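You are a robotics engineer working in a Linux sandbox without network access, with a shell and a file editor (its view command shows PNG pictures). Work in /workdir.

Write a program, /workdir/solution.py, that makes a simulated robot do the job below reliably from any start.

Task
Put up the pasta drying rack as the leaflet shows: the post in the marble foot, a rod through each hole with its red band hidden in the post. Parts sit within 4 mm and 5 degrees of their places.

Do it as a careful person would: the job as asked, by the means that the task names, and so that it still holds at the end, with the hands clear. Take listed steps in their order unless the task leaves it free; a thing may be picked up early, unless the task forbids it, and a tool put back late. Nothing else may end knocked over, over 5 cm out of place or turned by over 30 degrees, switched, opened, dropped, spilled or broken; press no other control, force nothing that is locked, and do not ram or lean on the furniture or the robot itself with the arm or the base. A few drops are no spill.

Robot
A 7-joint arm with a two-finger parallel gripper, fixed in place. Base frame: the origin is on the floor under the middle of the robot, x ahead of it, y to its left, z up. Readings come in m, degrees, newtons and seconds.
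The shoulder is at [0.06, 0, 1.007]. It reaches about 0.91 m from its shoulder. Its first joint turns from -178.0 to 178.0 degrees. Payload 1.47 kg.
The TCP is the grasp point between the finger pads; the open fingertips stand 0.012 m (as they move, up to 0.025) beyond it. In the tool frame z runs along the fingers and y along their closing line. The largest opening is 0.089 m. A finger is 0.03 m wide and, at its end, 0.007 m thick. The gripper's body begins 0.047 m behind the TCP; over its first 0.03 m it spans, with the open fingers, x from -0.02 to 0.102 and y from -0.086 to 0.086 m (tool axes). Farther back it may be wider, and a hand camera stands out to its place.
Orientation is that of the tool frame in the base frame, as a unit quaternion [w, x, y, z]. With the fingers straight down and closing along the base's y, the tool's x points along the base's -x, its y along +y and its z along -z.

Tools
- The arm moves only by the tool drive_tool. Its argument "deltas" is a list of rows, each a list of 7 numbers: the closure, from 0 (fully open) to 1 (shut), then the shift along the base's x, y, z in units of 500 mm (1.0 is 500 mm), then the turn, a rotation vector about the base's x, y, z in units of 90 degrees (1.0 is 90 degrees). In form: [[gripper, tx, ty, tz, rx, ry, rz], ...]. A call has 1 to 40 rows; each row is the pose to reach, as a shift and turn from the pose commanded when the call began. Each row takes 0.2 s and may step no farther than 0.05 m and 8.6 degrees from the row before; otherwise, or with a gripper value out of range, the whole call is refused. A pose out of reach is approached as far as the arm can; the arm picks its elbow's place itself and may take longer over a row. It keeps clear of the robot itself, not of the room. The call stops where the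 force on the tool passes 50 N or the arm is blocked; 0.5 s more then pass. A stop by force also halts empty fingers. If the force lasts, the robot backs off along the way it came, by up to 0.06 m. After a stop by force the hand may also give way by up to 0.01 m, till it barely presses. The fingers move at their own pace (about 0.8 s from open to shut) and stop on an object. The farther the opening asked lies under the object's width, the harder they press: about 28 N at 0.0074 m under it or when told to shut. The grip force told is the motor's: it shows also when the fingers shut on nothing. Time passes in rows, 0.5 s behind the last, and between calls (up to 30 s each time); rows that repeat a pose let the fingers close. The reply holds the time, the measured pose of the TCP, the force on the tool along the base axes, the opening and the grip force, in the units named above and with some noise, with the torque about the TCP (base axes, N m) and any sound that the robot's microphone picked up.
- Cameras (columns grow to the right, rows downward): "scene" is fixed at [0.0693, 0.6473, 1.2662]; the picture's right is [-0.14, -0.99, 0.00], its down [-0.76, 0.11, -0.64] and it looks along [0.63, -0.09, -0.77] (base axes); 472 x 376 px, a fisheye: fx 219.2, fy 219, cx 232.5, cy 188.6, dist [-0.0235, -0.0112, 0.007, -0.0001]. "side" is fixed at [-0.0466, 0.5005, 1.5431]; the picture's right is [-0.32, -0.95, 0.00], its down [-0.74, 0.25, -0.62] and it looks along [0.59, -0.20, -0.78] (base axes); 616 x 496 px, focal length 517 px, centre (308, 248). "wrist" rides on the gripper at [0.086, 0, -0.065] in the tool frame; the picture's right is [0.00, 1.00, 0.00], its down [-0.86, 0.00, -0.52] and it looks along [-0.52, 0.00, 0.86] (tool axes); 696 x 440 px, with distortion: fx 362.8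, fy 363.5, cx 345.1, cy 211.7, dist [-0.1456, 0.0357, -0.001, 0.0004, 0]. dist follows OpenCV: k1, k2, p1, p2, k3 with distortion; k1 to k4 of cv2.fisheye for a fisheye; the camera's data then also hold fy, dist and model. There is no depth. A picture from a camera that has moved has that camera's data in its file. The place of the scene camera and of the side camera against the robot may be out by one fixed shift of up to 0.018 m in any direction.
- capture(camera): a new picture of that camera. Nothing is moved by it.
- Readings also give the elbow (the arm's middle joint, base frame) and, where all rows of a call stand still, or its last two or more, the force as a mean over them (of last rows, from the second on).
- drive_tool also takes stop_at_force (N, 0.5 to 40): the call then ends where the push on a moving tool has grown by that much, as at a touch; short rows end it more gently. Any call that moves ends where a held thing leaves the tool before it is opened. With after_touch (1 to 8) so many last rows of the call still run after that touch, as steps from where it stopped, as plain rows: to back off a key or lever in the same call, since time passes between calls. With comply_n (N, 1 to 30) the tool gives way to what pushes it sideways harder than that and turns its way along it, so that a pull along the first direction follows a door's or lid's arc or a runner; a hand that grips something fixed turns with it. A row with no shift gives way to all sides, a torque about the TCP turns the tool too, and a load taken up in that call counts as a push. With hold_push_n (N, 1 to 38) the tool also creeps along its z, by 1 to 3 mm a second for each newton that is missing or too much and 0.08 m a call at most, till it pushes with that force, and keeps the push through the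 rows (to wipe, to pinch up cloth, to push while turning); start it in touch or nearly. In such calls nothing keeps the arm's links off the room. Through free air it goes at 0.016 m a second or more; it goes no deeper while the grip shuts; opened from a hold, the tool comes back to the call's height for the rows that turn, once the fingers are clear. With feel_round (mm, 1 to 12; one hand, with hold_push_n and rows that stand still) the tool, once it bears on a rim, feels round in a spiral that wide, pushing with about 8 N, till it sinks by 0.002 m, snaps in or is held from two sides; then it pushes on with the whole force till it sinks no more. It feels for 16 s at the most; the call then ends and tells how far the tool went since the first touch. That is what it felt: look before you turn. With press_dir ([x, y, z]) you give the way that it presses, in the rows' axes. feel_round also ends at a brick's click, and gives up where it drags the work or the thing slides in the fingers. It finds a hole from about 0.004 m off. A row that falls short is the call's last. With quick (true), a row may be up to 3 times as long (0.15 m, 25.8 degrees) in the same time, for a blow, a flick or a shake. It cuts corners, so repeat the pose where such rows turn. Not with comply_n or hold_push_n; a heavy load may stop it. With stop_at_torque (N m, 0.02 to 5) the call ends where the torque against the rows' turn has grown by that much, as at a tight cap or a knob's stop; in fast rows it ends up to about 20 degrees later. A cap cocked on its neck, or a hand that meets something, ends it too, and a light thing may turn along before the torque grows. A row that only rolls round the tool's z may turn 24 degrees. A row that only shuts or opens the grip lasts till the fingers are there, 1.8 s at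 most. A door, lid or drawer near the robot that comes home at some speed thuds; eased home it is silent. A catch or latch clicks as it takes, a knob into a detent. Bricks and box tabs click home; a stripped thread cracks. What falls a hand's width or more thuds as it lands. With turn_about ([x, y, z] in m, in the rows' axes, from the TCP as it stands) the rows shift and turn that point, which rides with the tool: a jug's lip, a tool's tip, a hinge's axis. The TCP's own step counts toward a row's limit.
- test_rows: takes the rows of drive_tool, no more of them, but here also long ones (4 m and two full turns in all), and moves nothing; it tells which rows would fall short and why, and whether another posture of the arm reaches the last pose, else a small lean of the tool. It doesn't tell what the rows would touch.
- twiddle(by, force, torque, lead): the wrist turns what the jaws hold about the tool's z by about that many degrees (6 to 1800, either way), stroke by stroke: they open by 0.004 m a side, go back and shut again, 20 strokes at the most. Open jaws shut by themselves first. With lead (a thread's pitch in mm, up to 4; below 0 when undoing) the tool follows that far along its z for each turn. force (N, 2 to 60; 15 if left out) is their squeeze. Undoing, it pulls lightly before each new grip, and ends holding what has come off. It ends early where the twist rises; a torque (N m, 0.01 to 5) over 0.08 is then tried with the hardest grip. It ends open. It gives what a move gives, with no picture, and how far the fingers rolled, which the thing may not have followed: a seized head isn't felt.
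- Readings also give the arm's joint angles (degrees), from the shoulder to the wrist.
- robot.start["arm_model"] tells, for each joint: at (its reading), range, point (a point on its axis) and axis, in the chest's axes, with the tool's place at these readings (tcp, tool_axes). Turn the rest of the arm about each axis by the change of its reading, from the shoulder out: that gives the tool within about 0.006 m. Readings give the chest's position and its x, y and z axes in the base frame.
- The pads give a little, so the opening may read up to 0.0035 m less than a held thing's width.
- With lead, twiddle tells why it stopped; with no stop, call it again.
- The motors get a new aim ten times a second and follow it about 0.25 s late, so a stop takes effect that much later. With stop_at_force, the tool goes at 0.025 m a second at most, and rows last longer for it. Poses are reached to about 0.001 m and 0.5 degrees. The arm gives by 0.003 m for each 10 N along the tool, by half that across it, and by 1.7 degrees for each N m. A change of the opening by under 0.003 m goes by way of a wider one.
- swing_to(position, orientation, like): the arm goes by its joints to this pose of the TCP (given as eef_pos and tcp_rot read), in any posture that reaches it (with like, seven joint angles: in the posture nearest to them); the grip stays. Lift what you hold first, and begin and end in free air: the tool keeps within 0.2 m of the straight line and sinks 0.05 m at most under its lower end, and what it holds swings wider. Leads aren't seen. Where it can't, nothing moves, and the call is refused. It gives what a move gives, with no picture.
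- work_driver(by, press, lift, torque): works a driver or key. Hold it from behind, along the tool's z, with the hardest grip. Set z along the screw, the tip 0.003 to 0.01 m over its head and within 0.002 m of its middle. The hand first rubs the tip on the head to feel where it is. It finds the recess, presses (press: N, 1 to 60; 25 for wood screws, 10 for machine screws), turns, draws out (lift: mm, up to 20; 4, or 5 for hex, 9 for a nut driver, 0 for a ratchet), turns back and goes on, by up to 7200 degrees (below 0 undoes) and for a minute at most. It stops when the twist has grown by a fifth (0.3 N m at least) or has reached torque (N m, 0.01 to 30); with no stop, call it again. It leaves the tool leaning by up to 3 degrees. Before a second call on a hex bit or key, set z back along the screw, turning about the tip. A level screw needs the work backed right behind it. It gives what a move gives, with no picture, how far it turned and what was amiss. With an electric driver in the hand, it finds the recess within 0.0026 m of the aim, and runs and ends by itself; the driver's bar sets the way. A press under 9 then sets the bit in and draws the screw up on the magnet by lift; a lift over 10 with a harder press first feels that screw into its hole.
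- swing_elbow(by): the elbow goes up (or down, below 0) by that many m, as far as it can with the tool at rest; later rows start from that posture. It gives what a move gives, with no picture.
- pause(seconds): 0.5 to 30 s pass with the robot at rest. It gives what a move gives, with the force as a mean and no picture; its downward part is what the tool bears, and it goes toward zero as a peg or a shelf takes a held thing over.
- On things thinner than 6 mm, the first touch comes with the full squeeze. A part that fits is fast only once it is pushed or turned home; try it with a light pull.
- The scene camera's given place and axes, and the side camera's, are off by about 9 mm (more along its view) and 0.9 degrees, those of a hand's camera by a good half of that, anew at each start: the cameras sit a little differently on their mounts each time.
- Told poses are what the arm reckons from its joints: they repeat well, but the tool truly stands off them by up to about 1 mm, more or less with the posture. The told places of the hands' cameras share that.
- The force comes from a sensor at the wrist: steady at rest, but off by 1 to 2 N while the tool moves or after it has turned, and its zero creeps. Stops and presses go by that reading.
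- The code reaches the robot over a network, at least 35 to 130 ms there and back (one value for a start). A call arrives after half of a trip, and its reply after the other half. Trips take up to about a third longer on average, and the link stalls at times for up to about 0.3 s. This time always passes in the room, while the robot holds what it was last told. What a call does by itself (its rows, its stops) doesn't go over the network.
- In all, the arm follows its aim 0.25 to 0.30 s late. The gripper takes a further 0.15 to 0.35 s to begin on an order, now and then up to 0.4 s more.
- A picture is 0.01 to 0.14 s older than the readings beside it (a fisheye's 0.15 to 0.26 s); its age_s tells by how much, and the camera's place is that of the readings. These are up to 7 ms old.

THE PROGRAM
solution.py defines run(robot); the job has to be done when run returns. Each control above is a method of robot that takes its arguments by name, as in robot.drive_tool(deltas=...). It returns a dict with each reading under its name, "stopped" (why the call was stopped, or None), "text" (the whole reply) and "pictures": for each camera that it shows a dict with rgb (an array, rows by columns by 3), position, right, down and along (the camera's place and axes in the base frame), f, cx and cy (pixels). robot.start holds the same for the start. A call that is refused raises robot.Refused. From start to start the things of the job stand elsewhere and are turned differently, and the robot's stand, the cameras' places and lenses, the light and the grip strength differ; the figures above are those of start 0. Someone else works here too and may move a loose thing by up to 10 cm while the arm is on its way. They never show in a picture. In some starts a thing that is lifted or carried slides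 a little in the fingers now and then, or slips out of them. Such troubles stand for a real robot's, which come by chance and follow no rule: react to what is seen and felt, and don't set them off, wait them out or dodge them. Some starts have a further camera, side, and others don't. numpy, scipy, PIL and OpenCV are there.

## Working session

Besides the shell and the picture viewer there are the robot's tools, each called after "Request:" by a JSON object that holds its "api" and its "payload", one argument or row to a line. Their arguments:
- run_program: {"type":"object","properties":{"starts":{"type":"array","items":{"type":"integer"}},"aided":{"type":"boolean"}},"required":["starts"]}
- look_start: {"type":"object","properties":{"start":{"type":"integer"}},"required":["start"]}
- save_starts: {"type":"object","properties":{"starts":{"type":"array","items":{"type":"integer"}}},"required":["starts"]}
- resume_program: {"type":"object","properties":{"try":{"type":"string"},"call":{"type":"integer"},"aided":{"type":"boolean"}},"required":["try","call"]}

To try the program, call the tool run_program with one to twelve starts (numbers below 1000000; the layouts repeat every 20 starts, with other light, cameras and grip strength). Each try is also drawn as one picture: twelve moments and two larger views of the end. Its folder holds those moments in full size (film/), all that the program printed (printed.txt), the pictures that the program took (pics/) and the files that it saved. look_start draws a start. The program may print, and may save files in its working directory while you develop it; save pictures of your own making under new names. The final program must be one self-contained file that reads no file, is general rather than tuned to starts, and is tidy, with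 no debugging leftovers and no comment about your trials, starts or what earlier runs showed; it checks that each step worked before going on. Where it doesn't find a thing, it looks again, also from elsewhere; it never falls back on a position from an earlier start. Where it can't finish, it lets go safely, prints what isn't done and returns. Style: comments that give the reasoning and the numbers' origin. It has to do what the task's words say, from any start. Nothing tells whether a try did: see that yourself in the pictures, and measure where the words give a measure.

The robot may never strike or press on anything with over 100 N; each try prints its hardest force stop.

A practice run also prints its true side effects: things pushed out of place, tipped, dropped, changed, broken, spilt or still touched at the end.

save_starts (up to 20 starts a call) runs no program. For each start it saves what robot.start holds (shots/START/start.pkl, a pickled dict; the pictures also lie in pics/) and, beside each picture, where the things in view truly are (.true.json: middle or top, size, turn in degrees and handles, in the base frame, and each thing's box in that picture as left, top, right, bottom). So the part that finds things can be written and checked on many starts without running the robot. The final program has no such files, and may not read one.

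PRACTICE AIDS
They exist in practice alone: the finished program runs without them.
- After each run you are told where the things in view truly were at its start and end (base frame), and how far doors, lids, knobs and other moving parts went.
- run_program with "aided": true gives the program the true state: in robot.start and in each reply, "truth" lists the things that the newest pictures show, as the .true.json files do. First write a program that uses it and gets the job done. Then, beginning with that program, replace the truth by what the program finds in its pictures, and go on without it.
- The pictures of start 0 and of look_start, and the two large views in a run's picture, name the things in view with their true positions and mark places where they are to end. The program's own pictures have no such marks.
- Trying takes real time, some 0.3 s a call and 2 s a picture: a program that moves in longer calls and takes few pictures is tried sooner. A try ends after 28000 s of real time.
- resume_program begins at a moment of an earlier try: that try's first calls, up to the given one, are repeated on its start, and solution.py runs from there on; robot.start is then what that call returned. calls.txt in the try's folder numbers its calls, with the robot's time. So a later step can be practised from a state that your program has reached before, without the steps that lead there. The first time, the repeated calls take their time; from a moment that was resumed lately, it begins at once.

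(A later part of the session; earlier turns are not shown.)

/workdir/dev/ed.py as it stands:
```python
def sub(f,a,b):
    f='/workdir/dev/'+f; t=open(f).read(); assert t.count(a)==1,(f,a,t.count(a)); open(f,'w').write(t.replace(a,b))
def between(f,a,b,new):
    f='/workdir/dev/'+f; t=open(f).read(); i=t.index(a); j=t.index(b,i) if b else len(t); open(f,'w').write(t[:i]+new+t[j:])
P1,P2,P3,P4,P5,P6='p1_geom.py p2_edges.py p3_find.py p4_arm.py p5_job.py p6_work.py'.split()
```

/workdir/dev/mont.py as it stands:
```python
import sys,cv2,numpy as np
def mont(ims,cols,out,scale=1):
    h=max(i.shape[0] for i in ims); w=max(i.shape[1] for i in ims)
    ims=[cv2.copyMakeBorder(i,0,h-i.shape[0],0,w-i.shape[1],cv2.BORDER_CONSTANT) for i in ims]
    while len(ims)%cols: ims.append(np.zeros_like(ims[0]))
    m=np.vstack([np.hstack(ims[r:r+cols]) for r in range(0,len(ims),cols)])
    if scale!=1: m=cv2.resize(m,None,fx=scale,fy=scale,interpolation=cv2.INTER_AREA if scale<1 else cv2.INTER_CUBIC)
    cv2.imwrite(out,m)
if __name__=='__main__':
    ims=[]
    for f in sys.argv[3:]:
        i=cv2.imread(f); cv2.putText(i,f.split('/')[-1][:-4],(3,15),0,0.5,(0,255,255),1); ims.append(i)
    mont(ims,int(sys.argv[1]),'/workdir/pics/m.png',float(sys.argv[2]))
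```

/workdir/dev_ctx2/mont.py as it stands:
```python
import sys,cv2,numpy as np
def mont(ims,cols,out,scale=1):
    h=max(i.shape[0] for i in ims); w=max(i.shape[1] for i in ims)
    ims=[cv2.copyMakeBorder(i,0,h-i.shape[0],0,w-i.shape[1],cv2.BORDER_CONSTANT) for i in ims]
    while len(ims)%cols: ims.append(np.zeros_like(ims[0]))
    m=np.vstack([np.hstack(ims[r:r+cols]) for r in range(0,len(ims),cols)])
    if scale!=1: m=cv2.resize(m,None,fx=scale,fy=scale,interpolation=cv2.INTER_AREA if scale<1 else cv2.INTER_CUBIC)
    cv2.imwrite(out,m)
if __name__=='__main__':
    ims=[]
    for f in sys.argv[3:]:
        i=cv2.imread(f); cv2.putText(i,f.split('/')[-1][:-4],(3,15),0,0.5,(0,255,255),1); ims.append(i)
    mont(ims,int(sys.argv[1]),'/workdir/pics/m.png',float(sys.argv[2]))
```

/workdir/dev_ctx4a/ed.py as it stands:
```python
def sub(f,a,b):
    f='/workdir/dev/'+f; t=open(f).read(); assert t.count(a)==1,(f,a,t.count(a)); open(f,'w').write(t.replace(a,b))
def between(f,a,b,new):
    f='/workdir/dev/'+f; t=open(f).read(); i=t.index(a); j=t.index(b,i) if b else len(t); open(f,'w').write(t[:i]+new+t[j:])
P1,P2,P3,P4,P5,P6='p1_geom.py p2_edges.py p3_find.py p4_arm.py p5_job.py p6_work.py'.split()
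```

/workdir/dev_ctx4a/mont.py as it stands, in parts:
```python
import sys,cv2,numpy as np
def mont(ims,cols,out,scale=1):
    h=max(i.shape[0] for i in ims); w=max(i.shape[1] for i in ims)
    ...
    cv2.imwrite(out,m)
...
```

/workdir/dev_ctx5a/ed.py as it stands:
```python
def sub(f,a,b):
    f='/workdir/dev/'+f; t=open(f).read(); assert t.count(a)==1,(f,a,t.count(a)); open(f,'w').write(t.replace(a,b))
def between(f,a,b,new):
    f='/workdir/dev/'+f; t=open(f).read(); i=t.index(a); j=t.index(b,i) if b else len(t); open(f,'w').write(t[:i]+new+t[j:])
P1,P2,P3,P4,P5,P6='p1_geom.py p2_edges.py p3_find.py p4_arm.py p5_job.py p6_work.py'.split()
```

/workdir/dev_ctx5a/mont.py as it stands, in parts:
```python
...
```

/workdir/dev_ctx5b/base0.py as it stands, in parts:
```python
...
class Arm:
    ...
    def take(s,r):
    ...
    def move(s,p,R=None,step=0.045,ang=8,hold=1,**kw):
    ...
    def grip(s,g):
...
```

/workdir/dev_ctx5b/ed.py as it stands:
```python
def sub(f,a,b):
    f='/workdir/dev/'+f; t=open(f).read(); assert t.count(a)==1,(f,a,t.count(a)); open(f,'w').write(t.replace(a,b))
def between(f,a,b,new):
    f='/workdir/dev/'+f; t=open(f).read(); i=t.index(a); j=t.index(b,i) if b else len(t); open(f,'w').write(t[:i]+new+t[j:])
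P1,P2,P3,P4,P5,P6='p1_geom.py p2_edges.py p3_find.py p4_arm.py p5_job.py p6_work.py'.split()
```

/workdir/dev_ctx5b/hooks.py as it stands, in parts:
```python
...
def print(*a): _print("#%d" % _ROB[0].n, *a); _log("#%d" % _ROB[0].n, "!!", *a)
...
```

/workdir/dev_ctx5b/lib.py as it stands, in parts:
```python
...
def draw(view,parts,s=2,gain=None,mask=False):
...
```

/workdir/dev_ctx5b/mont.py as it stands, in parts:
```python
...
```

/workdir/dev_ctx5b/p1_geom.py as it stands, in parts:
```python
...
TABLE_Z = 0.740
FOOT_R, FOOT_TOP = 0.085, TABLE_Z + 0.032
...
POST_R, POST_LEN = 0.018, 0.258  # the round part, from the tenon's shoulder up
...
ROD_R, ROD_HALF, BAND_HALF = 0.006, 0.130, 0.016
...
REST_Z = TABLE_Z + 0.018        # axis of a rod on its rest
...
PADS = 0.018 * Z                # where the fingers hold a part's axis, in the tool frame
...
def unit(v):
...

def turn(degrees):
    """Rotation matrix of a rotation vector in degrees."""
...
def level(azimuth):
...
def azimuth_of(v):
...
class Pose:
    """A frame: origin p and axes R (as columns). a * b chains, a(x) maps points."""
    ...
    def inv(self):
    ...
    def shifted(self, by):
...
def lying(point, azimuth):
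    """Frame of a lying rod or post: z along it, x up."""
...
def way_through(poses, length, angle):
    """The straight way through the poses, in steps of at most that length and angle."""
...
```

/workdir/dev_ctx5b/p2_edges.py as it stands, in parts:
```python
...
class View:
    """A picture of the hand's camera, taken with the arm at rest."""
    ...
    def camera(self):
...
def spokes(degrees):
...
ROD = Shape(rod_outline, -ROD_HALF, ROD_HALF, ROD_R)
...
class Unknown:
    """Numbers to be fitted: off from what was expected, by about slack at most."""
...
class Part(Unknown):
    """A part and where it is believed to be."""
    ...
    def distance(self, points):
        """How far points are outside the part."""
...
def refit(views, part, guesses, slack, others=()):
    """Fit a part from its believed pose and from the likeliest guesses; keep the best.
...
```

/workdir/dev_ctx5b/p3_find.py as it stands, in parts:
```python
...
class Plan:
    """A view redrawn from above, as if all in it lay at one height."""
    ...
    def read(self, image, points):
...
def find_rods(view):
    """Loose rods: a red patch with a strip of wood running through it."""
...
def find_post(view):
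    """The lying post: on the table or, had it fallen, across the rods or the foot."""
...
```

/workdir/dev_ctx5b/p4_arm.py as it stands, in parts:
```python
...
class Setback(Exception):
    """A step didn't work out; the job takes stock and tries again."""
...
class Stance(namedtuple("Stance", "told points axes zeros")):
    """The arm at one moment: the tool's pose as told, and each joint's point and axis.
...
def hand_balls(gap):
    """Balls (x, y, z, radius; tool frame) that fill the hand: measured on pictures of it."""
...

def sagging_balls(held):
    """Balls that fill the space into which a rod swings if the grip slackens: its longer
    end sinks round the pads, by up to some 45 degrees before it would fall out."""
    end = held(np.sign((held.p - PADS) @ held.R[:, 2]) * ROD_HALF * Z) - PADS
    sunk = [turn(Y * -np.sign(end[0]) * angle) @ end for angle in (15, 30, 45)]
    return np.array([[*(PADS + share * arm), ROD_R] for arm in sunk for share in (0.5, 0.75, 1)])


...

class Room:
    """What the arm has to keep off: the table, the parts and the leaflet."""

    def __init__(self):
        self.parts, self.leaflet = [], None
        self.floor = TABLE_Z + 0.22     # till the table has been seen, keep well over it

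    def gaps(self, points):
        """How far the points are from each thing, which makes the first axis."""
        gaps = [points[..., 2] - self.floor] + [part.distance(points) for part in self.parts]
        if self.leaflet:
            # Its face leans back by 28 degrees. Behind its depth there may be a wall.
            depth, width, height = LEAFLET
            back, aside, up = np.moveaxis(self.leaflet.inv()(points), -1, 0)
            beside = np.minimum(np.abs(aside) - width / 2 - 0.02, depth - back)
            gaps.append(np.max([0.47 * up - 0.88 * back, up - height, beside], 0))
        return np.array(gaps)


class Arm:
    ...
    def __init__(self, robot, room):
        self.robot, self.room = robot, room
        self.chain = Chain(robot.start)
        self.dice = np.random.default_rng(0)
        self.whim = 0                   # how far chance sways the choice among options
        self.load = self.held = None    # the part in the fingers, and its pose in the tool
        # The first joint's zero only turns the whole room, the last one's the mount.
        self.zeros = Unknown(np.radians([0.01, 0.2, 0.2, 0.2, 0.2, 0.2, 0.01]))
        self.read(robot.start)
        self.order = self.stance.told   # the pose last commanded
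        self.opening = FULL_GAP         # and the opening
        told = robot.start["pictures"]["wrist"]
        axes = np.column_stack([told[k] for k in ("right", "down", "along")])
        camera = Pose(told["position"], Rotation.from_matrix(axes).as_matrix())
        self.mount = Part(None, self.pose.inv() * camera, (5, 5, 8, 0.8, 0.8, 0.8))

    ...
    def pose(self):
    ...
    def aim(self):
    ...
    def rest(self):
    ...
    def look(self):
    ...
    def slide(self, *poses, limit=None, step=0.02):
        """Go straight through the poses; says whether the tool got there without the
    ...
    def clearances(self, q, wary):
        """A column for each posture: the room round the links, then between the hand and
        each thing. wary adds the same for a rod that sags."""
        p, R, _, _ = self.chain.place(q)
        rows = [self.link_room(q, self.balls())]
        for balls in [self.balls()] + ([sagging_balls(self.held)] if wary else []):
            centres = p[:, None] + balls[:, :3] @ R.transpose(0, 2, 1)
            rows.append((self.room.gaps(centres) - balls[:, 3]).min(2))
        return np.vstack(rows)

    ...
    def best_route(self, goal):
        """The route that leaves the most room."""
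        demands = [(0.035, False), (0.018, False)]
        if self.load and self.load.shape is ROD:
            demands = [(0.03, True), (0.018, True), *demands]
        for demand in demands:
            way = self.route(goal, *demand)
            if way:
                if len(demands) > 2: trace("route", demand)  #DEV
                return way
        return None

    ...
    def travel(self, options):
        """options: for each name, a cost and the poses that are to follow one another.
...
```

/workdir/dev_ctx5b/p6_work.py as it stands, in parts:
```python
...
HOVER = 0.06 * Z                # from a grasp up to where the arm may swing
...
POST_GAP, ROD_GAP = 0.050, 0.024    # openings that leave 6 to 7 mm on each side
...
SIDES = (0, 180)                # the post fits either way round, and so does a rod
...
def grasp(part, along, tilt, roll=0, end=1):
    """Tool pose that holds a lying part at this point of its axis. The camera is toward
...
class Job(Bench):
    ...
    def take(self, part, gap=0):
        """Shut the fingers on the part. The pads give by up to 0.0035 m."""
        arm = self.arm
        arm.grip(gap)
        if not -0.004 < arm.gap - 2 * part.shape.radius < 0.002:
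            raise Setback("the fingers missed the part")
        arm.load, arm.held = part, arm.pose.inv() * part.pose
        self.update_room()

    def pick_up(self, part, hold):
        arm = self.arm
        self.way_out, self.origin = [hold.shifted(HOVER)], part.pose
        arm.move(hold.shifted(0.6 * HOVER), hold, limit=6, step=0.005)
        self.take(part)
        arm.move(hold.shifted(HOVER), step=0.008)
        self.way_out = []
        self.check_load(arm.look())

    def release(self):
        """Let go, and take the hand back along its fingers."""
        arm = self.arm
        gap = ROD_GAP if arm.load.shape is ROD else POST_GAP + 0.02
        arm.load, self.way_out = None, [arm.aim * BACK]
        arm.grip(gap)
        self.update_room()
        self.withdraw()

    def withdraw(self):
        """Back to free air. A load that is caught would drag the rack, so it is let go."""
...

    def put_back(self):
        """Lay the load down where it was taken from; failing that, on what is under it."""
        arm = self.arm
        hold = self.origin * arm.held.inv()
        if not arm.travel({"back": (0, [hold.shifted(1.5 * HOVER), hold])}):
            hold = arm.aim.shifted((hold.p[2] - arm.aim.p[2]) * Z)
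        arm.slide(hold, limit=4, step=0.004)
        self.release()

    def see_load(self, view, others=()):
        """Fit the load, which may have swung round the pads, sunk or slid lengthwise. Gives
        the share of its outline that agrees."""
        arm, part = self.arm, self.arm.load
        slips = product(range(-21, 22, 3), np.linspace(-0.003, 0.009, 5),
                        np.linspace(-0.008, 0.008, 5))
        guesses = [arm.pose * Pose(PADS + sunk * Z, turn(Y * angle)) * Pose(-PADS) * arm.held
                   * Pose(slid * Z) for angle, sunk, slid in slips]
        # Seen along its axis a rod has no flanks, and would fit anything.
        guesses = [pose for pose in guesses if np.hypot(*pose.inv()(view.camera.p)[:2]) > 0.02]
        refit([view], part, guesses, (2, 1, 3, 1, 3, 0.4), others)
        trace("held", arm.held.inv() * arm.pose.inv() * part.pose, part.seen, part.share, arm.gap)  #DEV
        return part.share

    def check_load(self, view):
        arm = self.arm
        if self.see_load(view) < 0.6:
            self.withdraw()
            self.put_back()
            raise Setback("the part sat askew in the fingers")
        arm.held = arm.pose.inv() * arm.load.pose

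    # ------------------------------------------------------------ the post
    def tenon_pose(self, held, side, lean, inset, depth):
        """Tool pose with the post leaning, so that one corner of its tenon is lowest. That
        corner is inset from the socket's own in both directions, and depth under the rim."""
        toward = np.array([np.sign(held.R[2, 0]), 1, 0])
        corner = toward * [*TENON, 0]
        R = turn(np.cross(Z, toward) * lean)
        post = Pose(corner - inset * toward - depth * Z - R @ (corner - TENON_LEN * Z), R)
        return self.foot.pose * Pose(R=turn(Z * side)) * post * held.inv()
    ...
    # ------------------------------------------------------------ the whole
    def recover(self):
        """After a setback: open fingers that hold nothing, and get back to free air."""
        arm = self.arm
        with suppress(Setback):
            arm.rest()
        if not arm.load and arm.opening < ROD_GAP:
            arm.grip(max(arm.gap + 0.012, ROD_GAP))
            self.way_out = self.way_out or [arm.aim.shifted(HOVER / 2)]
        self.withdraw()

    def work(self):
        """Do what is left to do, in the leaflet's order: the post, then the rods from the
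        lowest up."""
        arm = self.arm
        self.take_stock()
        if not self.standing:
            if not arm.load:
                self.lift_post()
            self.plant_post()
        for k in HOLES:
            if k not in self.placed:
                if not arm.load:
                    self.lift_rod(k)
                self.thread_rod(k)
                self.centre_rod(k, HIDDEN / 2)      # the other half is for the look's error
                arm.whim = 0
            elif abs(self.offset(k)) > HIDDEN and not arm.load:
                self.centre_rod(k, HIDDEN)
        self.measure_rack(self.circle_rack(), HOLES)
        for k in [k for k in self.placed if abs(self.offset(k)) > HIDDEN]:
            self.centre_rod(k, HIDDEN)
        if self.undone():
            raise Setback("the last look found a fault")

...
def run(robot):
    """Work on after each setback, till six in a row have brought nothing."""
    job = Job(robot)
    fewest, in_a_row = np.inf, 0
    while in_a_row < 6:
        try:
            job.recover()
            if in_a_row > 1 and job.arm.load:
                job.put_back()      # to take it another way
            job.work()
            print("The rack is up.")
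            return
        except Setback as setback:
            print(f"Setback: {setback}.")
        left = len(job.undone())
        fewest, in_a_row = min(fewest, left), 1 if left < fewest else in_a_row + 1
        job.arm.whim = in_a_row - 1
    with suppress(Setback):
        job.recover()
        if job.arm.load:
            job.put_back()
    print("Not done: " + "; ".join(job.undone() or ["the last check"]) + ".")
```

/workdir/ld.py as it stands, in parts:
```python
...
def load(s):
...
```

```bash
cd /workdir; grep -h -c "" runs/016_start45/trace.txt; for d in runs/01[1246]_start*; do s=$(grep -h '!!' $d/trace.txt | grep -v real | sed 's/.*!! //' | cut -c1-60 | uniq -c | tr -s ' ' | tr '\n' '|' | cut -c1-260); echo "$(basename $d) $s"; done | grep -v '[0-9]  1 The rack is up.|$'; ls runs/016_start45/pics | head -5; ls runs/016_start45/pics | wc -l
```

```text
309
011_start20  2 Setback: the tenon didn't go into the socket.| 1 The rack is up.|
011_start22  1 Setback: a rod doesn't stay in the middle.| 1 The rack is up.|
011_start29  1 Setback: the part has left the fingers.| 1 Setback: no rod lies where the hand can take it.| 1 Setback: the marble foot is not to be seen.| 1 The rack is up.|
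012_start23  1 Setback: the post doesn't stand where it should.|
012_start24  1 Setback: the rod isn't in its hole.|
012_start25  1 Setback: the rod isn't in its hole.| 1 Setback: the post doesn't stand where it should.| 5 Setback: the marble foot is not to be seen.| 1 Not done: hole 1 has no rod; hole 2 has no rod; hole 8 has n|
012_start26  1 Setback: the rod isn't in its hole.|
012_start28  1 Setback: the post doesn't stand where it should.| 2 Setback: no clear way to a place to look from.| 5 Setback: the marble foot is not to be seen.| 1 Not done: the last check.|
012_start30  1 Setback: the part has left the fingers.| 5 Setback: the tenon didn't go into the socket.| 1 Not done: the post isn't in the foot; hole 1 has no rod; hol|
012_start31  1 Setback: the rod isn't in its hole.| 1 Setback: the post doesn't stand where it should.| 1 Setback: no clear way to a place to look from.| 3 Setback: the marble foot is not to be seen.| 1 Not done: hole 7 has no rod; hole 8 has no rod.|
012_start34  1 Setback: a rod doesn't stay in the middle.| 1 Setback: the rod isn't in its hole.| 1 Setback: a move fell short.| 1 Setback: no clear way to a place to look from.| 2 Setback: the marble foot is not to be seen.| 1 Not done: hole 1 has no rod; hole 2 has no r
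012_start36  1 Setback: the rod isn't in its hole.| 1 Setback: the post doesn't stand where it should.| 1 Setback: no rod lies where the hand can take it.| 3 Setback: no clear way to a place to look from.| 1 Not done: hole 1 has no rod; hole 2 has no rod; hole 3 has n|
012_start38  1 Setback: the part sat askew in the fingers.| 2 Setback: the part has left the fingers.| 1 Setback: the rod isn't in its hole.| 1 Setback: the post doesn't stand where it should.| 2 Setback: a swing was stopped.| 1 Setback: the post doesn't stand where it sh
014_start37  1 Setback: the part has left the fingers.| 1 Setback: the post is no longer where it lay.| 1 The rack is up.|
014_start45  2 Setback: the part has left the fingers.| 6 Setback: no rod lies where the hand can take it.| 1 Not done: hole 8 has no rod.|
014_start48  1 Setback: the part has left the fingers.| 1 The rack is up.|
014_start49  1 Setback: the part has left the fingers.| 1 Setback: the rod is no longer where it lay.| 1 The rack is up.|
016_start45  1 Setback: a swing was stopped.| 1 Setback: the part has left the fingers.| 6 Setback: no rod lies where the hand can take it.| 1 Not done: hole 8 has no rod.|
016_start50  1 Setback: the part sat askew in the fingers.| 1 Setback: the part has left the fingers.| 1 The rack is up.|
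016_start52  1 Setback: a move fell short.| 1 The rack is up.|
016_start55  1 Setback: the part sat askew in the fingers.| 1 The rack is up.|
000_scene.json
000_scene.png
000_side.json
000_side.png
000_wrist.json
260
```

View /workdir/start0/pics/000_side.png

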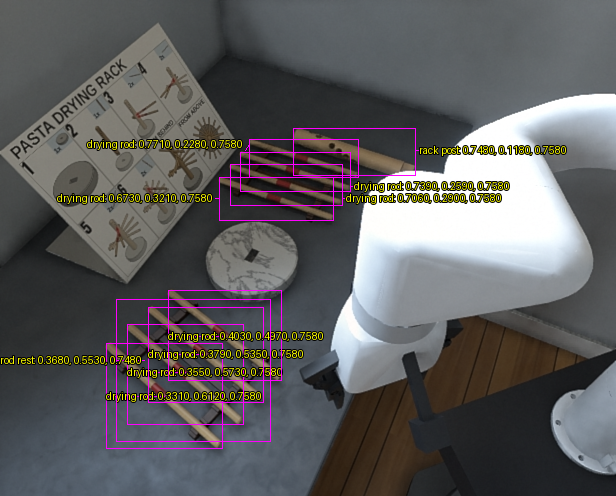

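```bash
cd /workdir; cat > /tmp/e.py <<'EOF'
from ed import *
between(P4,'def sagging_balls(held):','class Room:','''def about_pads(angle):
    """A turn round the fingers' closing line, in the tool frame."""
    return Pose(PADS, turn(Y * angle)) * Pose(-PADS)


def longer_end(held):
    """The end of a held rod that is farther from the pads, in the tool frame."""
    return held(-np.sign(held.inv()(PADS)[2]) * ROD_HALF * Z)


def sagging_balls(held, askew):
    """Balls that fill the space into which a rod swings if the grip slackens: its longer
    end sinks round the pads, mostly by under 45 degrees. One that is askew may hang
    straight down, and have slid by 0.03 m."""
    end = longer_end(held)
    most, shares = (90, (0.4, 0.6, 0.8, 1, 1.2)) if askew else (45, (0.5, 0.75, 1))
    return np.array([[*about_pads(-np.sign(end[0]) * angle)(PADS + share * (end - PADS)), ROD_R]
                     for angle in range(15, most + 1, 15) for share in shares])


def sweep(poses, balls):
    """Where the balls' centres come on the tool's way through the poses."""
    return np.array([pose(balls[:, :3]) for pose in way_through(poses, 0.005, 2)])


def hand_room(poses, gap, parts):
    """How near the hand comes to any of the parts on its way through the poses."""
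    balls = hand_balls(gap)
    centres = sweep(poses, balls)
    return min(((part.distance(centres) - balls[:, 3]).min() for part in parts), default=1)


''')
sub(P4,'''        self.load = self.held = None    # the part in the fingers, and its pose in the tool
''','''        self.load = self.held = None    # the part in the fingers, and its pose in the tool
        self.askew = False              # whether it has left that pose for an unknown one
''')
sub(P4,'[sagging_balls(self.held)]','[sagging_balls(self.held, self.askew)]')
sub(P4,'''            demands = [(0.03, True), (0.018, True), *demands]
''','''            demands = [(0.03, True), (0.018, True), *([] if self.askew else demands)]
''')
sub(P4,"if len(demands) > 2: trace","if self.load and self.load.shape is ROD: trace")
sub(P6,'''        arm.load, arm.held = part, arm.pose.inv() * part.pose
''','''        arm.load, arm.held, arm.askew = part, arm.pose.inv() * part.pose, False
''')
between(P6,'    def pick_up(self','    def release(self','''    def pick_up(self, part, hold):
        """A fingertip may land on a rest just before the grasp; the pads still take the rod."""
        arm = self.arm
        self.way_out, self.origin = [hold.shifted(HOVER)], part.pose
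        if not arm.slide(hold.shifted(0.6 * HOVER), hold, limit=6, step=0.005):
            if np.linalg.norm(arm.aim.p - hold.p) > 0.003:
                raise Setback("the fingers met something on their way to the part")
            hold = arm.aim.shifted(0.002 * Z)
            arm.move(hold)
        self.take(part)
        arm.move(hold.shifted(HOVER), step=0.008)
        self.way_out = []
        self.check_load(arm.look())

''')
between(P6,'    def put_back(self','    def see_load(self','''    def ways_down(self):
        """Ways to lay the held rod on a free place in line with its neighbours, which lie
        0.045 m apart. It may hang at any angle. So the hand turns its longer end up and comes
        down backward: that end then trails on the table, and the rod levels itself."""
        arm, heading = self.arm, azimuth_of(self.origin.R[:, 2])
        along, up = arm.held.inv()(PADS)[2], np.sign(longer_end(arm.held)[0])
        balls, ways = np.vstack([arm.balls(), sagging_balls(arm.held, True)]), {}
        for slot, side, lift in product(range(-5, 6), SIDES, (45, 25)):
            middle = [*self.origin.p[:2], TABLE_Z] + 0.045 * slot * level(heading + 90)
            hold = grasp(Part(ROD, lying(middle, heading + side)), along, 8)
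            raised, ahead = hold * about_pads(up * lift), -np.sign(along) * level(heading + side)
            way = [raised.shifted(0.21 * Z + 0.12 * ahead), raised.shifted(0.1 * Z + 0.03 * ahead),
                   hold.shifted(0.03 * Z), hold]
            centres = np.maximum(sweep(way, balls), [-np.inf, -np.inf, TABLE_Z])
            room = (self.room.gaps(centres)[1:] - balls[:, 3]).min()
            if room > 0.005:
                ways[slot, side, lift] = (abs(slot) / 5 + 0.01 / room + (45 - lift) / 20, way)
        return ways

    def put_back(self):
        """Lay the load down where it was taken from; failing that, on what is under it."""
        arm = self.arm
        hold = self.origin * arm.held.inv()
        way = [arm.aim.shifted((hold.p[2] - arm.aim.p[2]) * Z)]
        if np.linalg.norm(way[0].p - hold.p) > 0.01:
            ways = (self.ways_down() if arm.load.shape is ROD
                    else {"back": (0, [hold.shifted(1.5 * HOVER), hold])})
            choice = arm.travel(ways)
            way = ways[choice][1] if choice else way
        arm.slide(*way, limit=8, step=0.005)
        self.release()

''')
sub(P6,'''        guesses = [arm.pose * Pose(PADS + sunk * Z, turn(Y * angle)) * Pose(-PADS) * arm.held
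                   * Pose(slid * Z) for angle, sunk, slid in slips]
''','''        guesses = [arm.pose * Pose(sunk * Z) * about_pads(angle) * arm.held * Pose(slid * Z)
                   for angle, sunk, slid in slips]
''')
between(P6,'    def check_load(self','    # ------------------------------------------------------------ the post','''    def check_load(self, view):
        arm = self.arm
        arm.askew = self.see_load(view) < 0.6
        if arm.askew:
            raise Setback("the part sits askew in the fingers")
        arm.held = arm.pose.inv() * arm.load.pose

''')
between(P6,'    def recover(self','    def work(self','''    def recover(self, keep_load):
        """After a setback: open fingers that hold nothing, get back to free air, and lay
        the load down unless it sits well and is to be kept."""
        arm = self.arm
        with suppress(Setback):
            arm.rest()
        if not arm.load and arm.opening < ROD_GAP:
            arm.grip(max(arm.gap + 0.012, ROD_GAP))
            self.way_out = self.way_out or [arm.aim.shifted(HOVER / 2)]
        self.withdraw()
        with suppress(Setback):
            if arm.load and not arm.askew:
                self.check_load(arm.look())
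        if arm.load and (arm.askew or not keep_load):
            self.put_back()

''')
sub(P6,'''            job.recover()
            if in_a_row > 1 and job.arm.load:
                job.put_back()      # to take it another way
''','''            job.recover(keep_load=in_a_row < 2)     # after that, it is taken another way
''')
sub(P6,'''        job.recover()
        if job.arm.load:
            job.put_back()
''','''        job.recover(keep_load=False)
''')
EOF
cd dev; PYTHONPATH=.:$PYTHONPATH python3 /tmp/e.py; cd ..; grep -B3 -A8 "fell short" runs/016_start52/trace.txt | cut -c1-220; grep -B4 -A12 "askew" runs/016_start50/trace.txt | cut -c1-220; grep -B4 -A12 "askew" runs/016_start55/trace.txt | cut -c1-220
```

```text
#93 travel [-0.05 20 15 1] 0.8 [21 24 0 105 -1 74 33] 1
#96 rod <0.5 -0.5 -0.4 | -0.03 0.00 0.00> 0.7586 63 1
#97 stopped: stopped in row 13: limit [-0.3, 0.1, -0.4]
#97 !! Setback: a move fell short.
#99 travel [45.01 0] 0.14 [-29 -34 -2 126 17 80 107] 2
#103 travel [135.7 0] 0.13 [-25 22 8 61 7 112 33] 1
#106 post <-0.0 -0.4 -0.1 | -0.19 0.02 0.09> [465.7 -40.65 772.2] 293 0.9215
#106    sits 0 [-0.7704 -0.1233 0.4209] -0.0523 117 0.9658
#106 travel [25 0] 0.19 [-25 -13 14 87 -1 112 148] 1
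#109 survey <465.4 -40.2 771.7 | 0.00 0.00 0.15> <660.3 -32.1 740.0 | 0.00 0.00 2.35> 7 [0.4657 -0.0404 0.8892]
#109 travel [80 0] 0.11 [17 -17 -10 121 1 75 84] 1
#112 costs [0.307 1.323 1.484 2.286 1.805 2.767 0.5156 1.093 1.719 2.11 1.567 3.006]
#70 held <21.2 -0.4 -12.4 | -0.86 22.80 0.16> 44 0.2955 0.012
#70 route [0.03 True]
#70 travel back 0.17 [107 2 -38 139 -19 21 -137] 2
#74 stopped: stopped in row 23: limit [0.2, 0.7, 0.4]
#76 !! Setback: the part sat askew in the fingers.
#77 travel [-45.01 0] 0.11 [48 -4 13 101 -17 73 -114] 1
#80 travel [44.74 0] 0.4 [51 -5 -22 102 16 73 116] 1
#83 post <-0.0 0.1 -0.8 | 0.04 0.04 0.17> [463.6 407.8 771.5] 326 0.908
#83 travel [25 15] 0.54 [26 -14 4 97 5 91 140] 1
#86 survey <463.3 407.4 771.8 | -0.00 0.00 45.03> <642.3 479.9 740.0 | 0.00 0.00 43.30> 8 [0.4634 0.4077 0.8885]
#86 travel [80 0] 0.09 [62 23 5 73 2 82 89] 1
#89 travel [80 0] 0.01 [60 18 2 80 4 80 87] 1
#92 travel [80 0] 0.01 [55 14 2 85 4 79 87] 1
#95 travel [80 0] 0.01 [48 9 3 93 4 77 86] 1
#98 costs [0.4891 1.477 1.697 2.457 1.883 2.967 0.2561 1.269 1.445 2.246 1.762 2.735]
#98 travel [-0.05 20 0 -1] 0.58 [58 53 2 58 5 90 16] 2
#102 rod <0.3 -0.3 0.7 | -0.15 0.24 0.00> 0.7546 67 1
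#163 held <-18.7 0.2 -0.6 | -0.23 -11.77 -0.04> 66 0.4394 0.0116
#163 route [0.03 True]
#163 travel back 0.01 [11 21 3 103 6 72 21] 1
#165 stopped: stopped in row 23: limit [0.0, 0.2, 0.4]
#167 !! Setback: the part sat askew in the fingers.
#168 travel [44.96 0] 0.17 [-35 -32 -2 123 17 82 108] 2
#172 travel [135.2 0] 0.13 [-31 27 6 52 8 117 35] 1
#175 post <0.9 0.0 0.2 | -0.01 -0.08 -0.29> [465.7 -89.68 771.9] 262 0.874
#175    sits 0 [-0.8769 -0.1532 0.2353] -0.2013 104 0.9712
#175    sits 1 [-0.8029 -0.014 0.2898] 0.3302 88 0.9318
#175 travel [25 0] 0.19 [-36 -9 18 80 -1 114 148] 1
#178 survey <465.2 -89.6 771.7 | 0.00 0.00 0.06> <624.9 -183.1 740.0 | 0.00 0.00 -10.44> 6 [0.4657 -0.0895 0.8889]
#178 travel [80 0] 0.11 [22 -11 -15 113 2 77 85] 1
#181 costs [1.096 1.692 2.302 2.784 1.884 3.453 1.193 1.105 inf 2.528 1.591 4.053]
#181 travel [-0.05 20 0 1] 1.64 [8 24 7 105 5 68 21] 1
#184 rod <0.9 0.2 1.1 | 0.09 0.26 0.00> 0.7585 69 1
#189 held <0.3 0.1 -1.1 | -0.21 -0.12 -0.00> 63 0.8413 0.0116
```

```bash
cd /workdir; cat > /tmp/e.py <<'EOF'
from ed import *
between(P6,'    def pick_up(self','        self.take(part)','''    def pick_up(self, part, hold):
        """A fingertip may land on a rest's spine, up to 4 mm short; the pads reach even so."""
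        arm = self.arm
        self.way_out, self.origin = [hold.shifted(HOVER)], part.pose
        arm.slide(hold.shifted(0.6 * HOVER), hold, limit=6, step=0.005)
        if np.linalg.norm(arm.pose.p - hold.p) > 0.0045:
            raise Setback("the fingers didn't get down to the part")
''')
EOF
cd dev; PYTHONPATH=.:$PYTHONPATH python3 /tmp/e.py; cd ..; grep -A14 "^#97 " runs/016_start52/texts.txt | cut -c1-200; grep -A4 "^#95 " runs/016_start52/texts.txt | cut -c1-200;  grep -A4 "^#94 " runs/016_start52/texts.txt | cut -c1-250
```

```text
#97 drive_tool {'stop_at_force': 6}
time_s: 187.6
eef_pos: [0.4789, 0.151, 0.7773]
tcp_rot: [0.114, 0.971, -0.103, -0.182]
wrist_force: [-0.3, 0.1, -0.4]
moment: [-0.03, -0.01, 0.01]
finger_gap: 0.0243
grip_force: 0.0
joint angles: [21.4, 29.8, -0.6, 108.0, -2.1, 66.8, 34.2]
elbow: [0.2378, 0.069, 1.235]
joints allow a turn about the tool's z of: [180.0, -250.0]
chest position: [0.0, -0.0001, 1.007]
chest axes: [[1.0, 0.0, 0.0], [0.0, 1.0, 0.0], [0.0, 0.0, 1.0]]
stopped in row 13: the force on the tool changed by as much as was asked; the commanded pose now lies on the row's line, as far along as the tool got
#98 pause {'seconds': 0.5}
#95 pause {'seconds': 0.5}
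time_s: 183.8
eef_pos: [0.4782, 0.1512, 0.835]
tcp_rot: [0.114, 0.971, -0.103, -0.182]
wrist_force: [0.2, 0.1, 0.3]
#94 swing_to {'position': [0.47844441689775746, 0.1511006391876785, 0.8344167453855326], 'orientation': [0.11416153103266118, 0.9710207596957974, -0.103209885059716, -0.18284843094222972], 'like': [21.75601976808604, 24.24651761000268, -0.97432861899
time_s: 182.7
eef_pos: [0.4779, 0.1514, 0.8348]
tcp_rot: [0.115, 0.971, -0.104, -0.182]
wrist_force: [0.2, 0.1, 0.3]
```

```bash
cd /workdir; ls runs/016_start45/pics | grep png | tr '\n' ' ' | cut -c1-2500; echo; sed -n '/^#118/,/^#215/p' runs/016_start45/trace.txt | cut -c1-170 | head -60
```

```text
000_scene.png 000_side.png 000_wrist.png 005_wrist.png 008_wrist.png 012_wrist.png 016_wrist.png 019_wrist.png 023_wrist.png 027_wrist.png 030_wrist.png 035_wrist.png 042_wrist.png 049_wrist.png 067_wrist.png 071_wrist.png 076_wrist.png 082_wrist.png 090_wrist.png 093_wrist.png 101_wrist.png 107_wrist.png 112_wrist.png 117_wrist.png 123_wrist.png 127_wrist.png 134_wrist.png 140_wrist.png 144_wrist.png 149_wrist.png 155_wrist.png 163_wrist.png 170_wrist.png 180_wrist.png 184_wrist.png 187_wrist.png 190_wrist.png 193_wrist.png 197_wrist.png 200_wrist.png 203_wrist.png 207_wrist.png 210_wrist.png 214_wrist.png 219_wrist.png 224_wrist.png 228_wrist.png 235_wrist.png 241_wrist.png 254_wrist.png 258_wrist.png 263_wrist.png 273_wrist.png 276_wrist.png 283_wrist.png 289_wrist.png 293_wrist.png 298_wrist.png 302_wrist.png 305_wrist.png 312_wrist.png 318_wrist.png 322_wrist.png 327_wrist.png 332_wrist.png 335_wrist.png 342_wrist.png 347_wrist.png 358_wrist.png 362_wrist.png 367_wrist.png 374_wrist.png 377_wrist.png 381_wrist.png 384_wrist.png 388_wrist.png 391_wrist.png 398_wrist.png 404_wrist.png 408_wrist.png 412_wrist.png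 415_wrist.png 418_wrist.png 421_wrist.png 424_wrist.png 427_wrist.png 430_wrist.png 433_wrist.png 436_wrist.png 441_wrist.png 444_wrist.png 447_wrist.png 450_wrist.png 453_wrist.png 456_wrist.png 459_wrist.png 462_wrist.png 465_wrist.png 469_wrist.png 473_wrist.png 476_wrist.png 479_wrist.png 482_wrist.png 485_wrist.png 488_wrist.png 491_wrist.png 494_wrist.png 498_wrist.png 502_wrist.png 506_wrist.png 509_wrist.png 512_wrist.png 515_wrist.png 518_wrist.png 521_wrist.png 525_wrist.png 528_wrist.png 531_wrist.png 537_wrist.png 541_wrist.png 544_wrist.png 548_wrist.png 551_wrist.png 554_wrist.png 557_wrist.png 560_wrist.png 563_wrist.png 566_wrist.png 569_wrist.png 572_wrist.png 
```

```bash
cd /workdir; P=runs/016_start45/pics; python3 dev/mont.py 3 0.75 $P/187_wrist.png $P/190_wrist.png $P/193_wrist.png $P/197_wrist.png $P/207_wrist.png $P/210_wrist.png; awk '/^#16[0-9] /||/^#1[789][0-9] /||/^#2[01][0-9] /' runs/016_start45/trace.txt | cut -c1-170
```

```text
#161 travel [-25 0] 0.47 [56 -27 -1 97 3 117 -148] 1
#164 travel [25 15] 1.15 [7 10 -3 67 4 95 144] 1
#167 travel [25 15] 1.26 [47 12 33 67 -3 95 148] 1
#170 travel [25 0] 0.31 [8 3 -16 67 -3 116 150] 1
#173 travel [25 0] 0.34 [74 3 31 67 -5 116 152] 1
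#176 survey <392.5 406.8 771.7 | -0.00 0.00 44.99> <543.9 441.8 740.0 | 0.00 0.00 42.73> 5 [0.3929 0.4069 0.8889]
#176 costs [inf 1.905 inf inf 2.104 inf 0.4512 1.466 1.639 2.435 1.951 2.918]
#176 travel [-0.05 20 0 1] 1.85 [87 33 -5 97 -15 35 -127] 1
#179 rod <-0.5 -1.1 -2.4 | -0.19 0.29 0.00> 0.7613 65 1
#184 held <-2.4 -0.2 3.3 | -0.06 0.47 -0.00> 64 1 0.0115
#184 route [0.03 True]
#184 travel [180 0.4] 0.74 [70 -38 9 147 -14 67 -96] 2
#189 held <-3.5 -0.2 -0.1 | 0.17 -3.27 0.00> 63 0.9524 0.0115
#189 post <-0.7 -0.4 0.5 | -0.11 -0.02 -0.12> [393.5 407.6 772.4] 98 0.8367
#192 held <-0.0 0.0 0.0 | 0.00 0.01 0.00> 63 0.9841 0.0115
#192 on line [1.051 -0.0666 160.1]
#195 pushed 2 <1.0 0.4 -0.2 | -0.03 -2.87 -0.25> [-0.9 0.4 0.2]
#198 held <-0.1 0.0 0.2 | 0.02 0.20 -0.00> 18 0.7 0.0115
#198 on line [0.1383 0.0066 0.0038]
#200 travel [24.26 0] 1.21 [38 -25 -1 121 12 68 139] 2
#204 post <-0.2 0.0 -0.2 | 0.08 0.02 0.29> [393.4 407 771.7] 146 0.8425
#204    sits 2 [0.1231 -0.0845 -1.106] 0.4056 61 0.918
#204 travel [180 [-0.08 20] 0] 1.01 [89 -7 -19 123 -25 59 -96] 1
#208 pushed 2 <0.3 -0.4 -0.3 | 0.04 0.52 -0.22> [-0.3 -0 -0]
#211 travel [59.65 15] 1.1 [63 -6 -45 109 30 78 80] 2
#215 post <1.0 -0.8 -0.3 | -0.04 -0.13 0.00> [391.9 406.7 771.6] 131 0.8702
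#215    sits 2 [-0.2362 -0.1468 -0.7542] -0.205 60 0.8667
#215 costs [inf inf inf inf 2.093 inf 0.3849 1.388 1.653 2.38 1.883 2.876]
#215 travel [-0.05 20 0 1] 1.95 [130 19 -94 147 61 25 118] 2
#219 rod <-0.2 0.4 -1.7 | 0.09 -0.18 -0.00> 0.7592 65 1
```

View /workdir/pics/m.png

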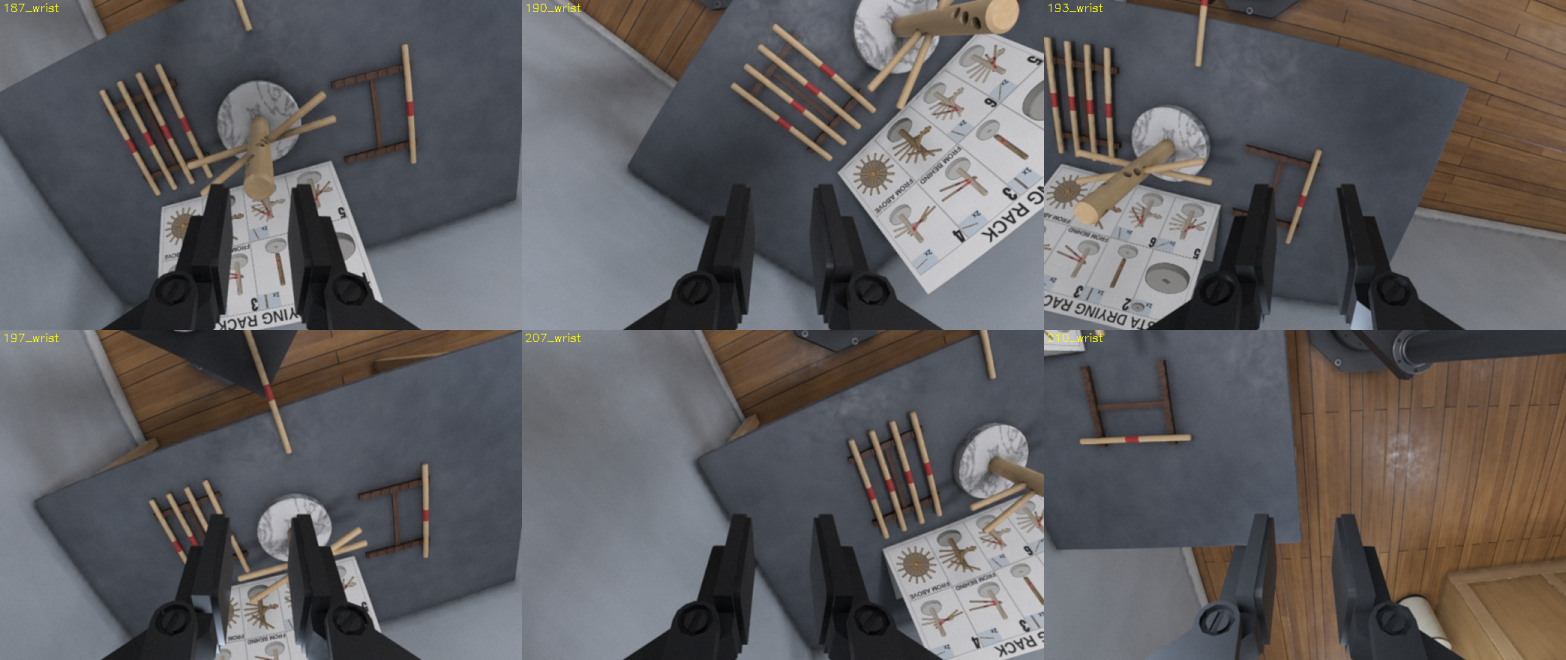

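```bash
cd /workdir; cat dev/lib.py; ls dev; cat runs/016_start45/pics/197_wrist.json | head -c 700
```

```text
import glob,pickle,sys,json
sys.path.insert(0,'/workdir/dev'); sys.path.insert(0,'/workdir')
from mont import mont
def trace(*a): print(*a)
def trace_fit(*a): pass
for f in sorted(glob.glob('/workdir/dev/p[0-9]_*.py')): exec(compile(open(f).read(),f,'exec'))
np.set_printoptions(precision=4,suppress=True,linewidth=200)
def draw(view,parts,s=2,gain=None,mask=False):
    gain=gain or 230/np.percentile(view.rgb,99.5)
    im=cv2.resize(np.uint8(np.clip(view.rgb[...,::-1]*gain,0,255)),None,fx=s,fy=s,interpolation=cv2.INTER_CUBIC)
    if mask:
        c,_=cv2.findContours(cv2.resize(np.uint8(1-view.clear()),None,fx=s,fy=s,interpolation=0),cv2.RETR_LIST,cv2.CHAIN_APPROX_SIMPLE); cv2.drawContours(im,c,-1,(255,100,0),1)
    for p in parts:
        tc=view.camera.inv()*p.pose
        for u in view.pixels(tc(p.shape.outline(tc.inv().p)[:,:3])):
            if abs(u).max()<3000: cv2.circle(im,tuple(int(round(x)) for x in (u+0.5)*s-0.5),1,(0,255,0) if p.shape.radius<0.01 else (255,0,255),-1)
    return im
def show(pose,ref=None):
    o=(ref or Pose()).offset(pose); return np.round(np.r_[o[:3]*1000,np.degrees(o[3:])],2)
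def toolof(l):
    q=l['tcp_rot']; return Pose(l['eef_pos'],Rotation.from_quat([*q[1:],q[0]]).as_matrix())
class Fake:
    class Refused(Exception): pass
    def __init__(s,start): s.start=start
ba.py
ba2.py
base0.py
build.sh
ed.py
ends.py
fits.py
hooks.py
kin0.py
lib.py
mont.py
multi.py
p1_geom.py
p2_edges.py
p3_find.py
p4_arm.py
p5_job.py
p6_work.py
plant.py
shifts.py
sim.py
sw.py
t1.py
t10.py
t11.py
t12.py
t13.py
t14.py
t15.py
t16.py
t17.py
t18.py
t19.py
t2.py
t20.py
t21.py
t22.py
t23.py
t3.py
t4.py
t5.py
t6.py
t7.py
t8.py
t9.py
tr.sh
x1.py
x2.py
{"position": [0.1214, 0.1835, 1.3048], "right": [-0.4383, 0.8989, -0.0001], "down": [0.826, 0.4029, 0.3941], "along": [0.3542, 0.1726, -0.9191], "f": 362.8, "cx": 345.1, "cy": 211.7, "fy": 363.5, "dist": [-0.1456, 0.0357, -0.001, 0.0004, 0], "model": "radial", "age_s": 0.05}
```

```bash
cd /workdir; cat >> dev/lib.py <<'EOF'
def pic_view(run,num,gap=0.024):
    "View of a picture of a run, with the run's final mount (joint zeros ignored)"
    from PIL import Image
    cam=lambda m: Pose(m['position'],Rotation.from_matrix(np.column_stack([m[k] for k in('right','down','along')])).as_matrix())
    m=json.load(open(f'/workdir/runs/{run}/pics/{num:03d}_wrist.json')); m['rgb']=np.array(Image.open(f'/workdir/runs/{run}/pics/{num:03d}_wrist.png').convert('RGB'))
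    if run not in _FC: _FC[run]=pickle.load(open(f'/workdir/runs/{run}/fits.pkl','rb'))[-1]
    F=_FC[run]; mount=Part(None,Pose(*F['mount']))
    told=cam(m)*Pose(*F['mount0']).inv()
    return View(m,Stance(told,np.zeros((7,3)),np.zeros((7,3)),Unknown([1]*7)),gap,mount)
_FC={}
EOF
cat > /tmp/t.py <<'EOF'
import sys; sys.path.insert(0,'/workdir/dev')
from lib import *
v=pic_view('016_start45',197)
for r in find_rods(v): print(r.pose.p,r.seen,r.share)
plan=Plan(v,REST_Z,0.002)
count,_,stats,centres=cv2.connectedComponentsWithStats(np.uint8(plan.red>0.65))
print([(s[4],(plan.points[0,0][:2]+0.002*c[::-1]).round(3)) for s,c in zip(stats,centres) if s[4]>20])
cv2.imwrite('/workdir/pics/m.png',np.hstack([np.uint8(np.clip(plan.red*160,0,255)),np.uint8(np.clip(plan.wood*100,0,255))]))
EOF
python3 /tmp/t.py
```

```text
[0.2214 0.6805 0.7536] 76 1.0
[0.5612 0.1741 0.7533] 46 1.0
[(np.int32(359706), array([0.335, 0.287])), (np.int32(95), array([0.149, 0.218])), (np.int32(94), array([0.223, 0.678])), (np.int32(105), array([0.559, 0.176]))]
```

View /workdir/pics/m.png

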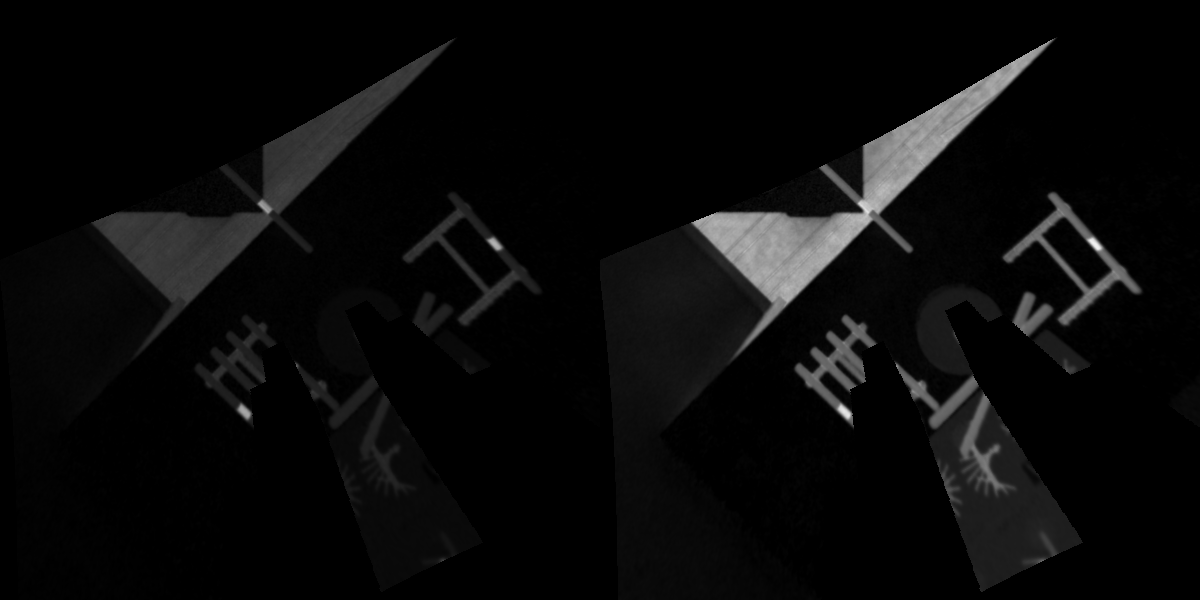

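```bash
cd /workdir; cat > /tmp/e.py <<'EOF'
from ed import *
between(P3,'def find_rods(view):','def find_post(view):','''def lookalikes(view, rod):
    """Poses, higher or aslant, in which the rod shows along the same line of the view."""
    eye = view.camera.p
    sight = rod.pose.p - eye
    across = unit(np.cross(sight, rod.pose.R[:, 2]))
    poses = [Pose(eye + sight * (z - eye[2]) / sight[2], turn(across * slant) @ rod.pose.R)
             for z in np.arange(TABLE_Z + ROD_R, FOOT_TOP + POST_LEN, 0.012)
             for slant in range(-56, 57, 7)]
    return [pose for pose in poses if pose.p[2] - ROD_HALF * abs(pose.R[2, 2]) > TABLE_Z - 0.01]


def find_rods(view, rack):
    """Loose rods: a red patch with a strip of wood running through it. The strip has to be
    yellower or brighter than both its sides, as the floor is of wood too."""
    plan = Plan(view, REST_Z, 0.002)
    count, _, stats, centres = cv2.connectedComponentsWithStats(np.uint8(plan.red > 0.65))
    colours = np.dstack([plan.wood, plan.bright])
    along, across = (spokes(np.arange(180) + angle)[:, None] for angle in (0, 90))
    rods = []
    for n in range(1, count):
        if not 25 < stats[n, cv2.CC_STAT_AREA] < 400:     # a band on a rest covers 96 cells
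            continue
        centre = plan.points[0, 0] + plan.cell * np.r_[centres[n][::-1], 0]
        lines = centre + along * np.linspace(-0.125, 0.125, 80)[:, None]
        strip, *sides = (plan.read(colours, lines + by * across) for by in (0, -0.014, 0.014))
        cover = np.clip((strip - np.maximum(*sides)).max(2), 0, 0.3) * (strip[..., 0] > 0.45)
        heading = ndimage.gaussian_filter1d(cover.mean(1), 1.5, mode="wrap").argmax()
        rod = Part(ROD, lying(centre, heading))
        refit([view], rod, lookalikes(view, rod), (6, 10, 10, 5, 2, 0.01), rack)
        if rod.seen > 40 and rod.share > 0.65:
            rods.append(rod)
    return rods


''')
EOF
cd dev; cp p3_find.py /tmp/p3_old.py; PYTHONPATH=.:$PYTHONPATH python3 /tmp/e.py; cd ..
cat > /tmp/t.py <<'EOF'
import sys,time; sys.path.insert(0,'/workdir/dev')
import lib
from lib import *
old={**lib.__dict__}; exec(open('/tmp/p3_old.py').read(),old)
def f(r): return '%s %.0f %d %.2f'%((r.pose.p*1000).round(),np.degrees(np.arcsin(r.pose.R[2,2])),r.seen,r.share)
import os,re
jobs=[('016_start45',197)]
for d in sorted(glob.glob('/workdir/runs/01[46]_start*')):
    n=sorted(int(x[:3]) for x in os.listdir(d+'/pics') if x.endswith('wrist.png'))
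    jobs+=[(os.path.basename(d),k) for k in n[1:3]]
for run,n in jobs:
    v=pic_view(run,n,0.089 if n<20 else 0.024); t=time.time(); a=find_rods(v,[]); t=time.time()-t; b=old['find_rods'](v)
    d=[f(r) for r in a if all(np.linalg.norm(r.pose.p-o.pose.p)>0.004 for o in b)]
    print(run,n,len(a),len(b),'%.1fs'%t,d)
EOF
python3 /tmp/t.py
```

```text
016_start45 197 3 2 1.0s ['[148. 218. 751.] -2 67 1.00']
014_start37 4 4 4 1.3s []
014_start37 8 8 8 2.6s []
014_start39 4 4 4 1.3s []
014_start39 8 8 8 2.5s []
014_start40 4 8 7 2.6s ['[741. 259. 755.] -1 47 1.00']
014_start40 8 8 8 2.6s []
014_start41 4 8 8 2.6s []
014_start41 8 8 8 2.5s []
014_start42 4 8 8 2.5s []
014_start42 8 8 8 2.6s []
014_start43 4 8 8 2.7s []
014_start43 8 6 5 2.1s ['[449.  34. 758.] 0 46 1.00']
014_start44 4 8 8 2.8s []
014_start44 8 9 8 3.2s ['[764. 636. 831.] -33 76 0.82']
014_start45 4 4 4 1.3s []
014_start45 8 8 8 2.6s []
014_start46 4 4 4 1.7s []
014_start46 8 8 8 2.7s []
014_start47 4 8 8 2.7s []
014_start47 8 7 7 2.4s []
014_start48 4 4 4 1.4s []
014_start48 8 8 7 2.9s ['[ 413. -333.  756.] -0 51 1.00']
014_start49 4 6 6 2.3s []
014_start49 8 8 8 3.0s []
016_start45 5 4 4 1.5s []
016_start45 8 8 8 2.9s []
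016_start50 4 4 4 1.5s []
016_start50 8 8 8 3.0s []
016_start51 4 5 5 1.9s []
016_start51 8 6 6 2.7s []
016_start52 4 4 4 1.5s []
016_start52 8 8 8 2.9s []
016_start53 4 4 4 1.5s []
016_start53 8 8 8 3.1s ['[262. 499. 779.] -5 69 1.00']
016_start54 4 6 6 2.6s []
016_start54 8 8 8 3.1s []
016_start55 4 8 8 2.9s []
016_start55 8 8 8 3.0s []
016_start56 4 4 4 1.5s []
016_start56 8 8 8 3.1s []
016_start57 4 4 4 1.9s []
016_start57 8 8 8 2.8s []
016_start58 4 8 8 3.1s []
016_start58 8 8 8 3.1s ['[741. 158. 752.] 1 76 1.00']
016_start59 4 4 4 1.6s []
016_start59 8 8 8 3.1s []
016_start60 4 7 7 3.1s []
016_start60 8 8 8 3.4s []
```

```bash
cd /workdir; cat > /tmp/t2.py <<'EOF'
import sys,time; sys.path.insert(0,'/workdir/dev')
from lib import *
ims=[]
for run in ('014_start44','016_start53'):
    v=pic_view(run,8,0.089); ims.append(draw(v,find_rods(v,[]),s=1.2))
cv2.imwrite('/workdir/pics/m.png',np.hstack(ims))
EOF
python3 /tmp/t2.py
```

```text
(no output)
```

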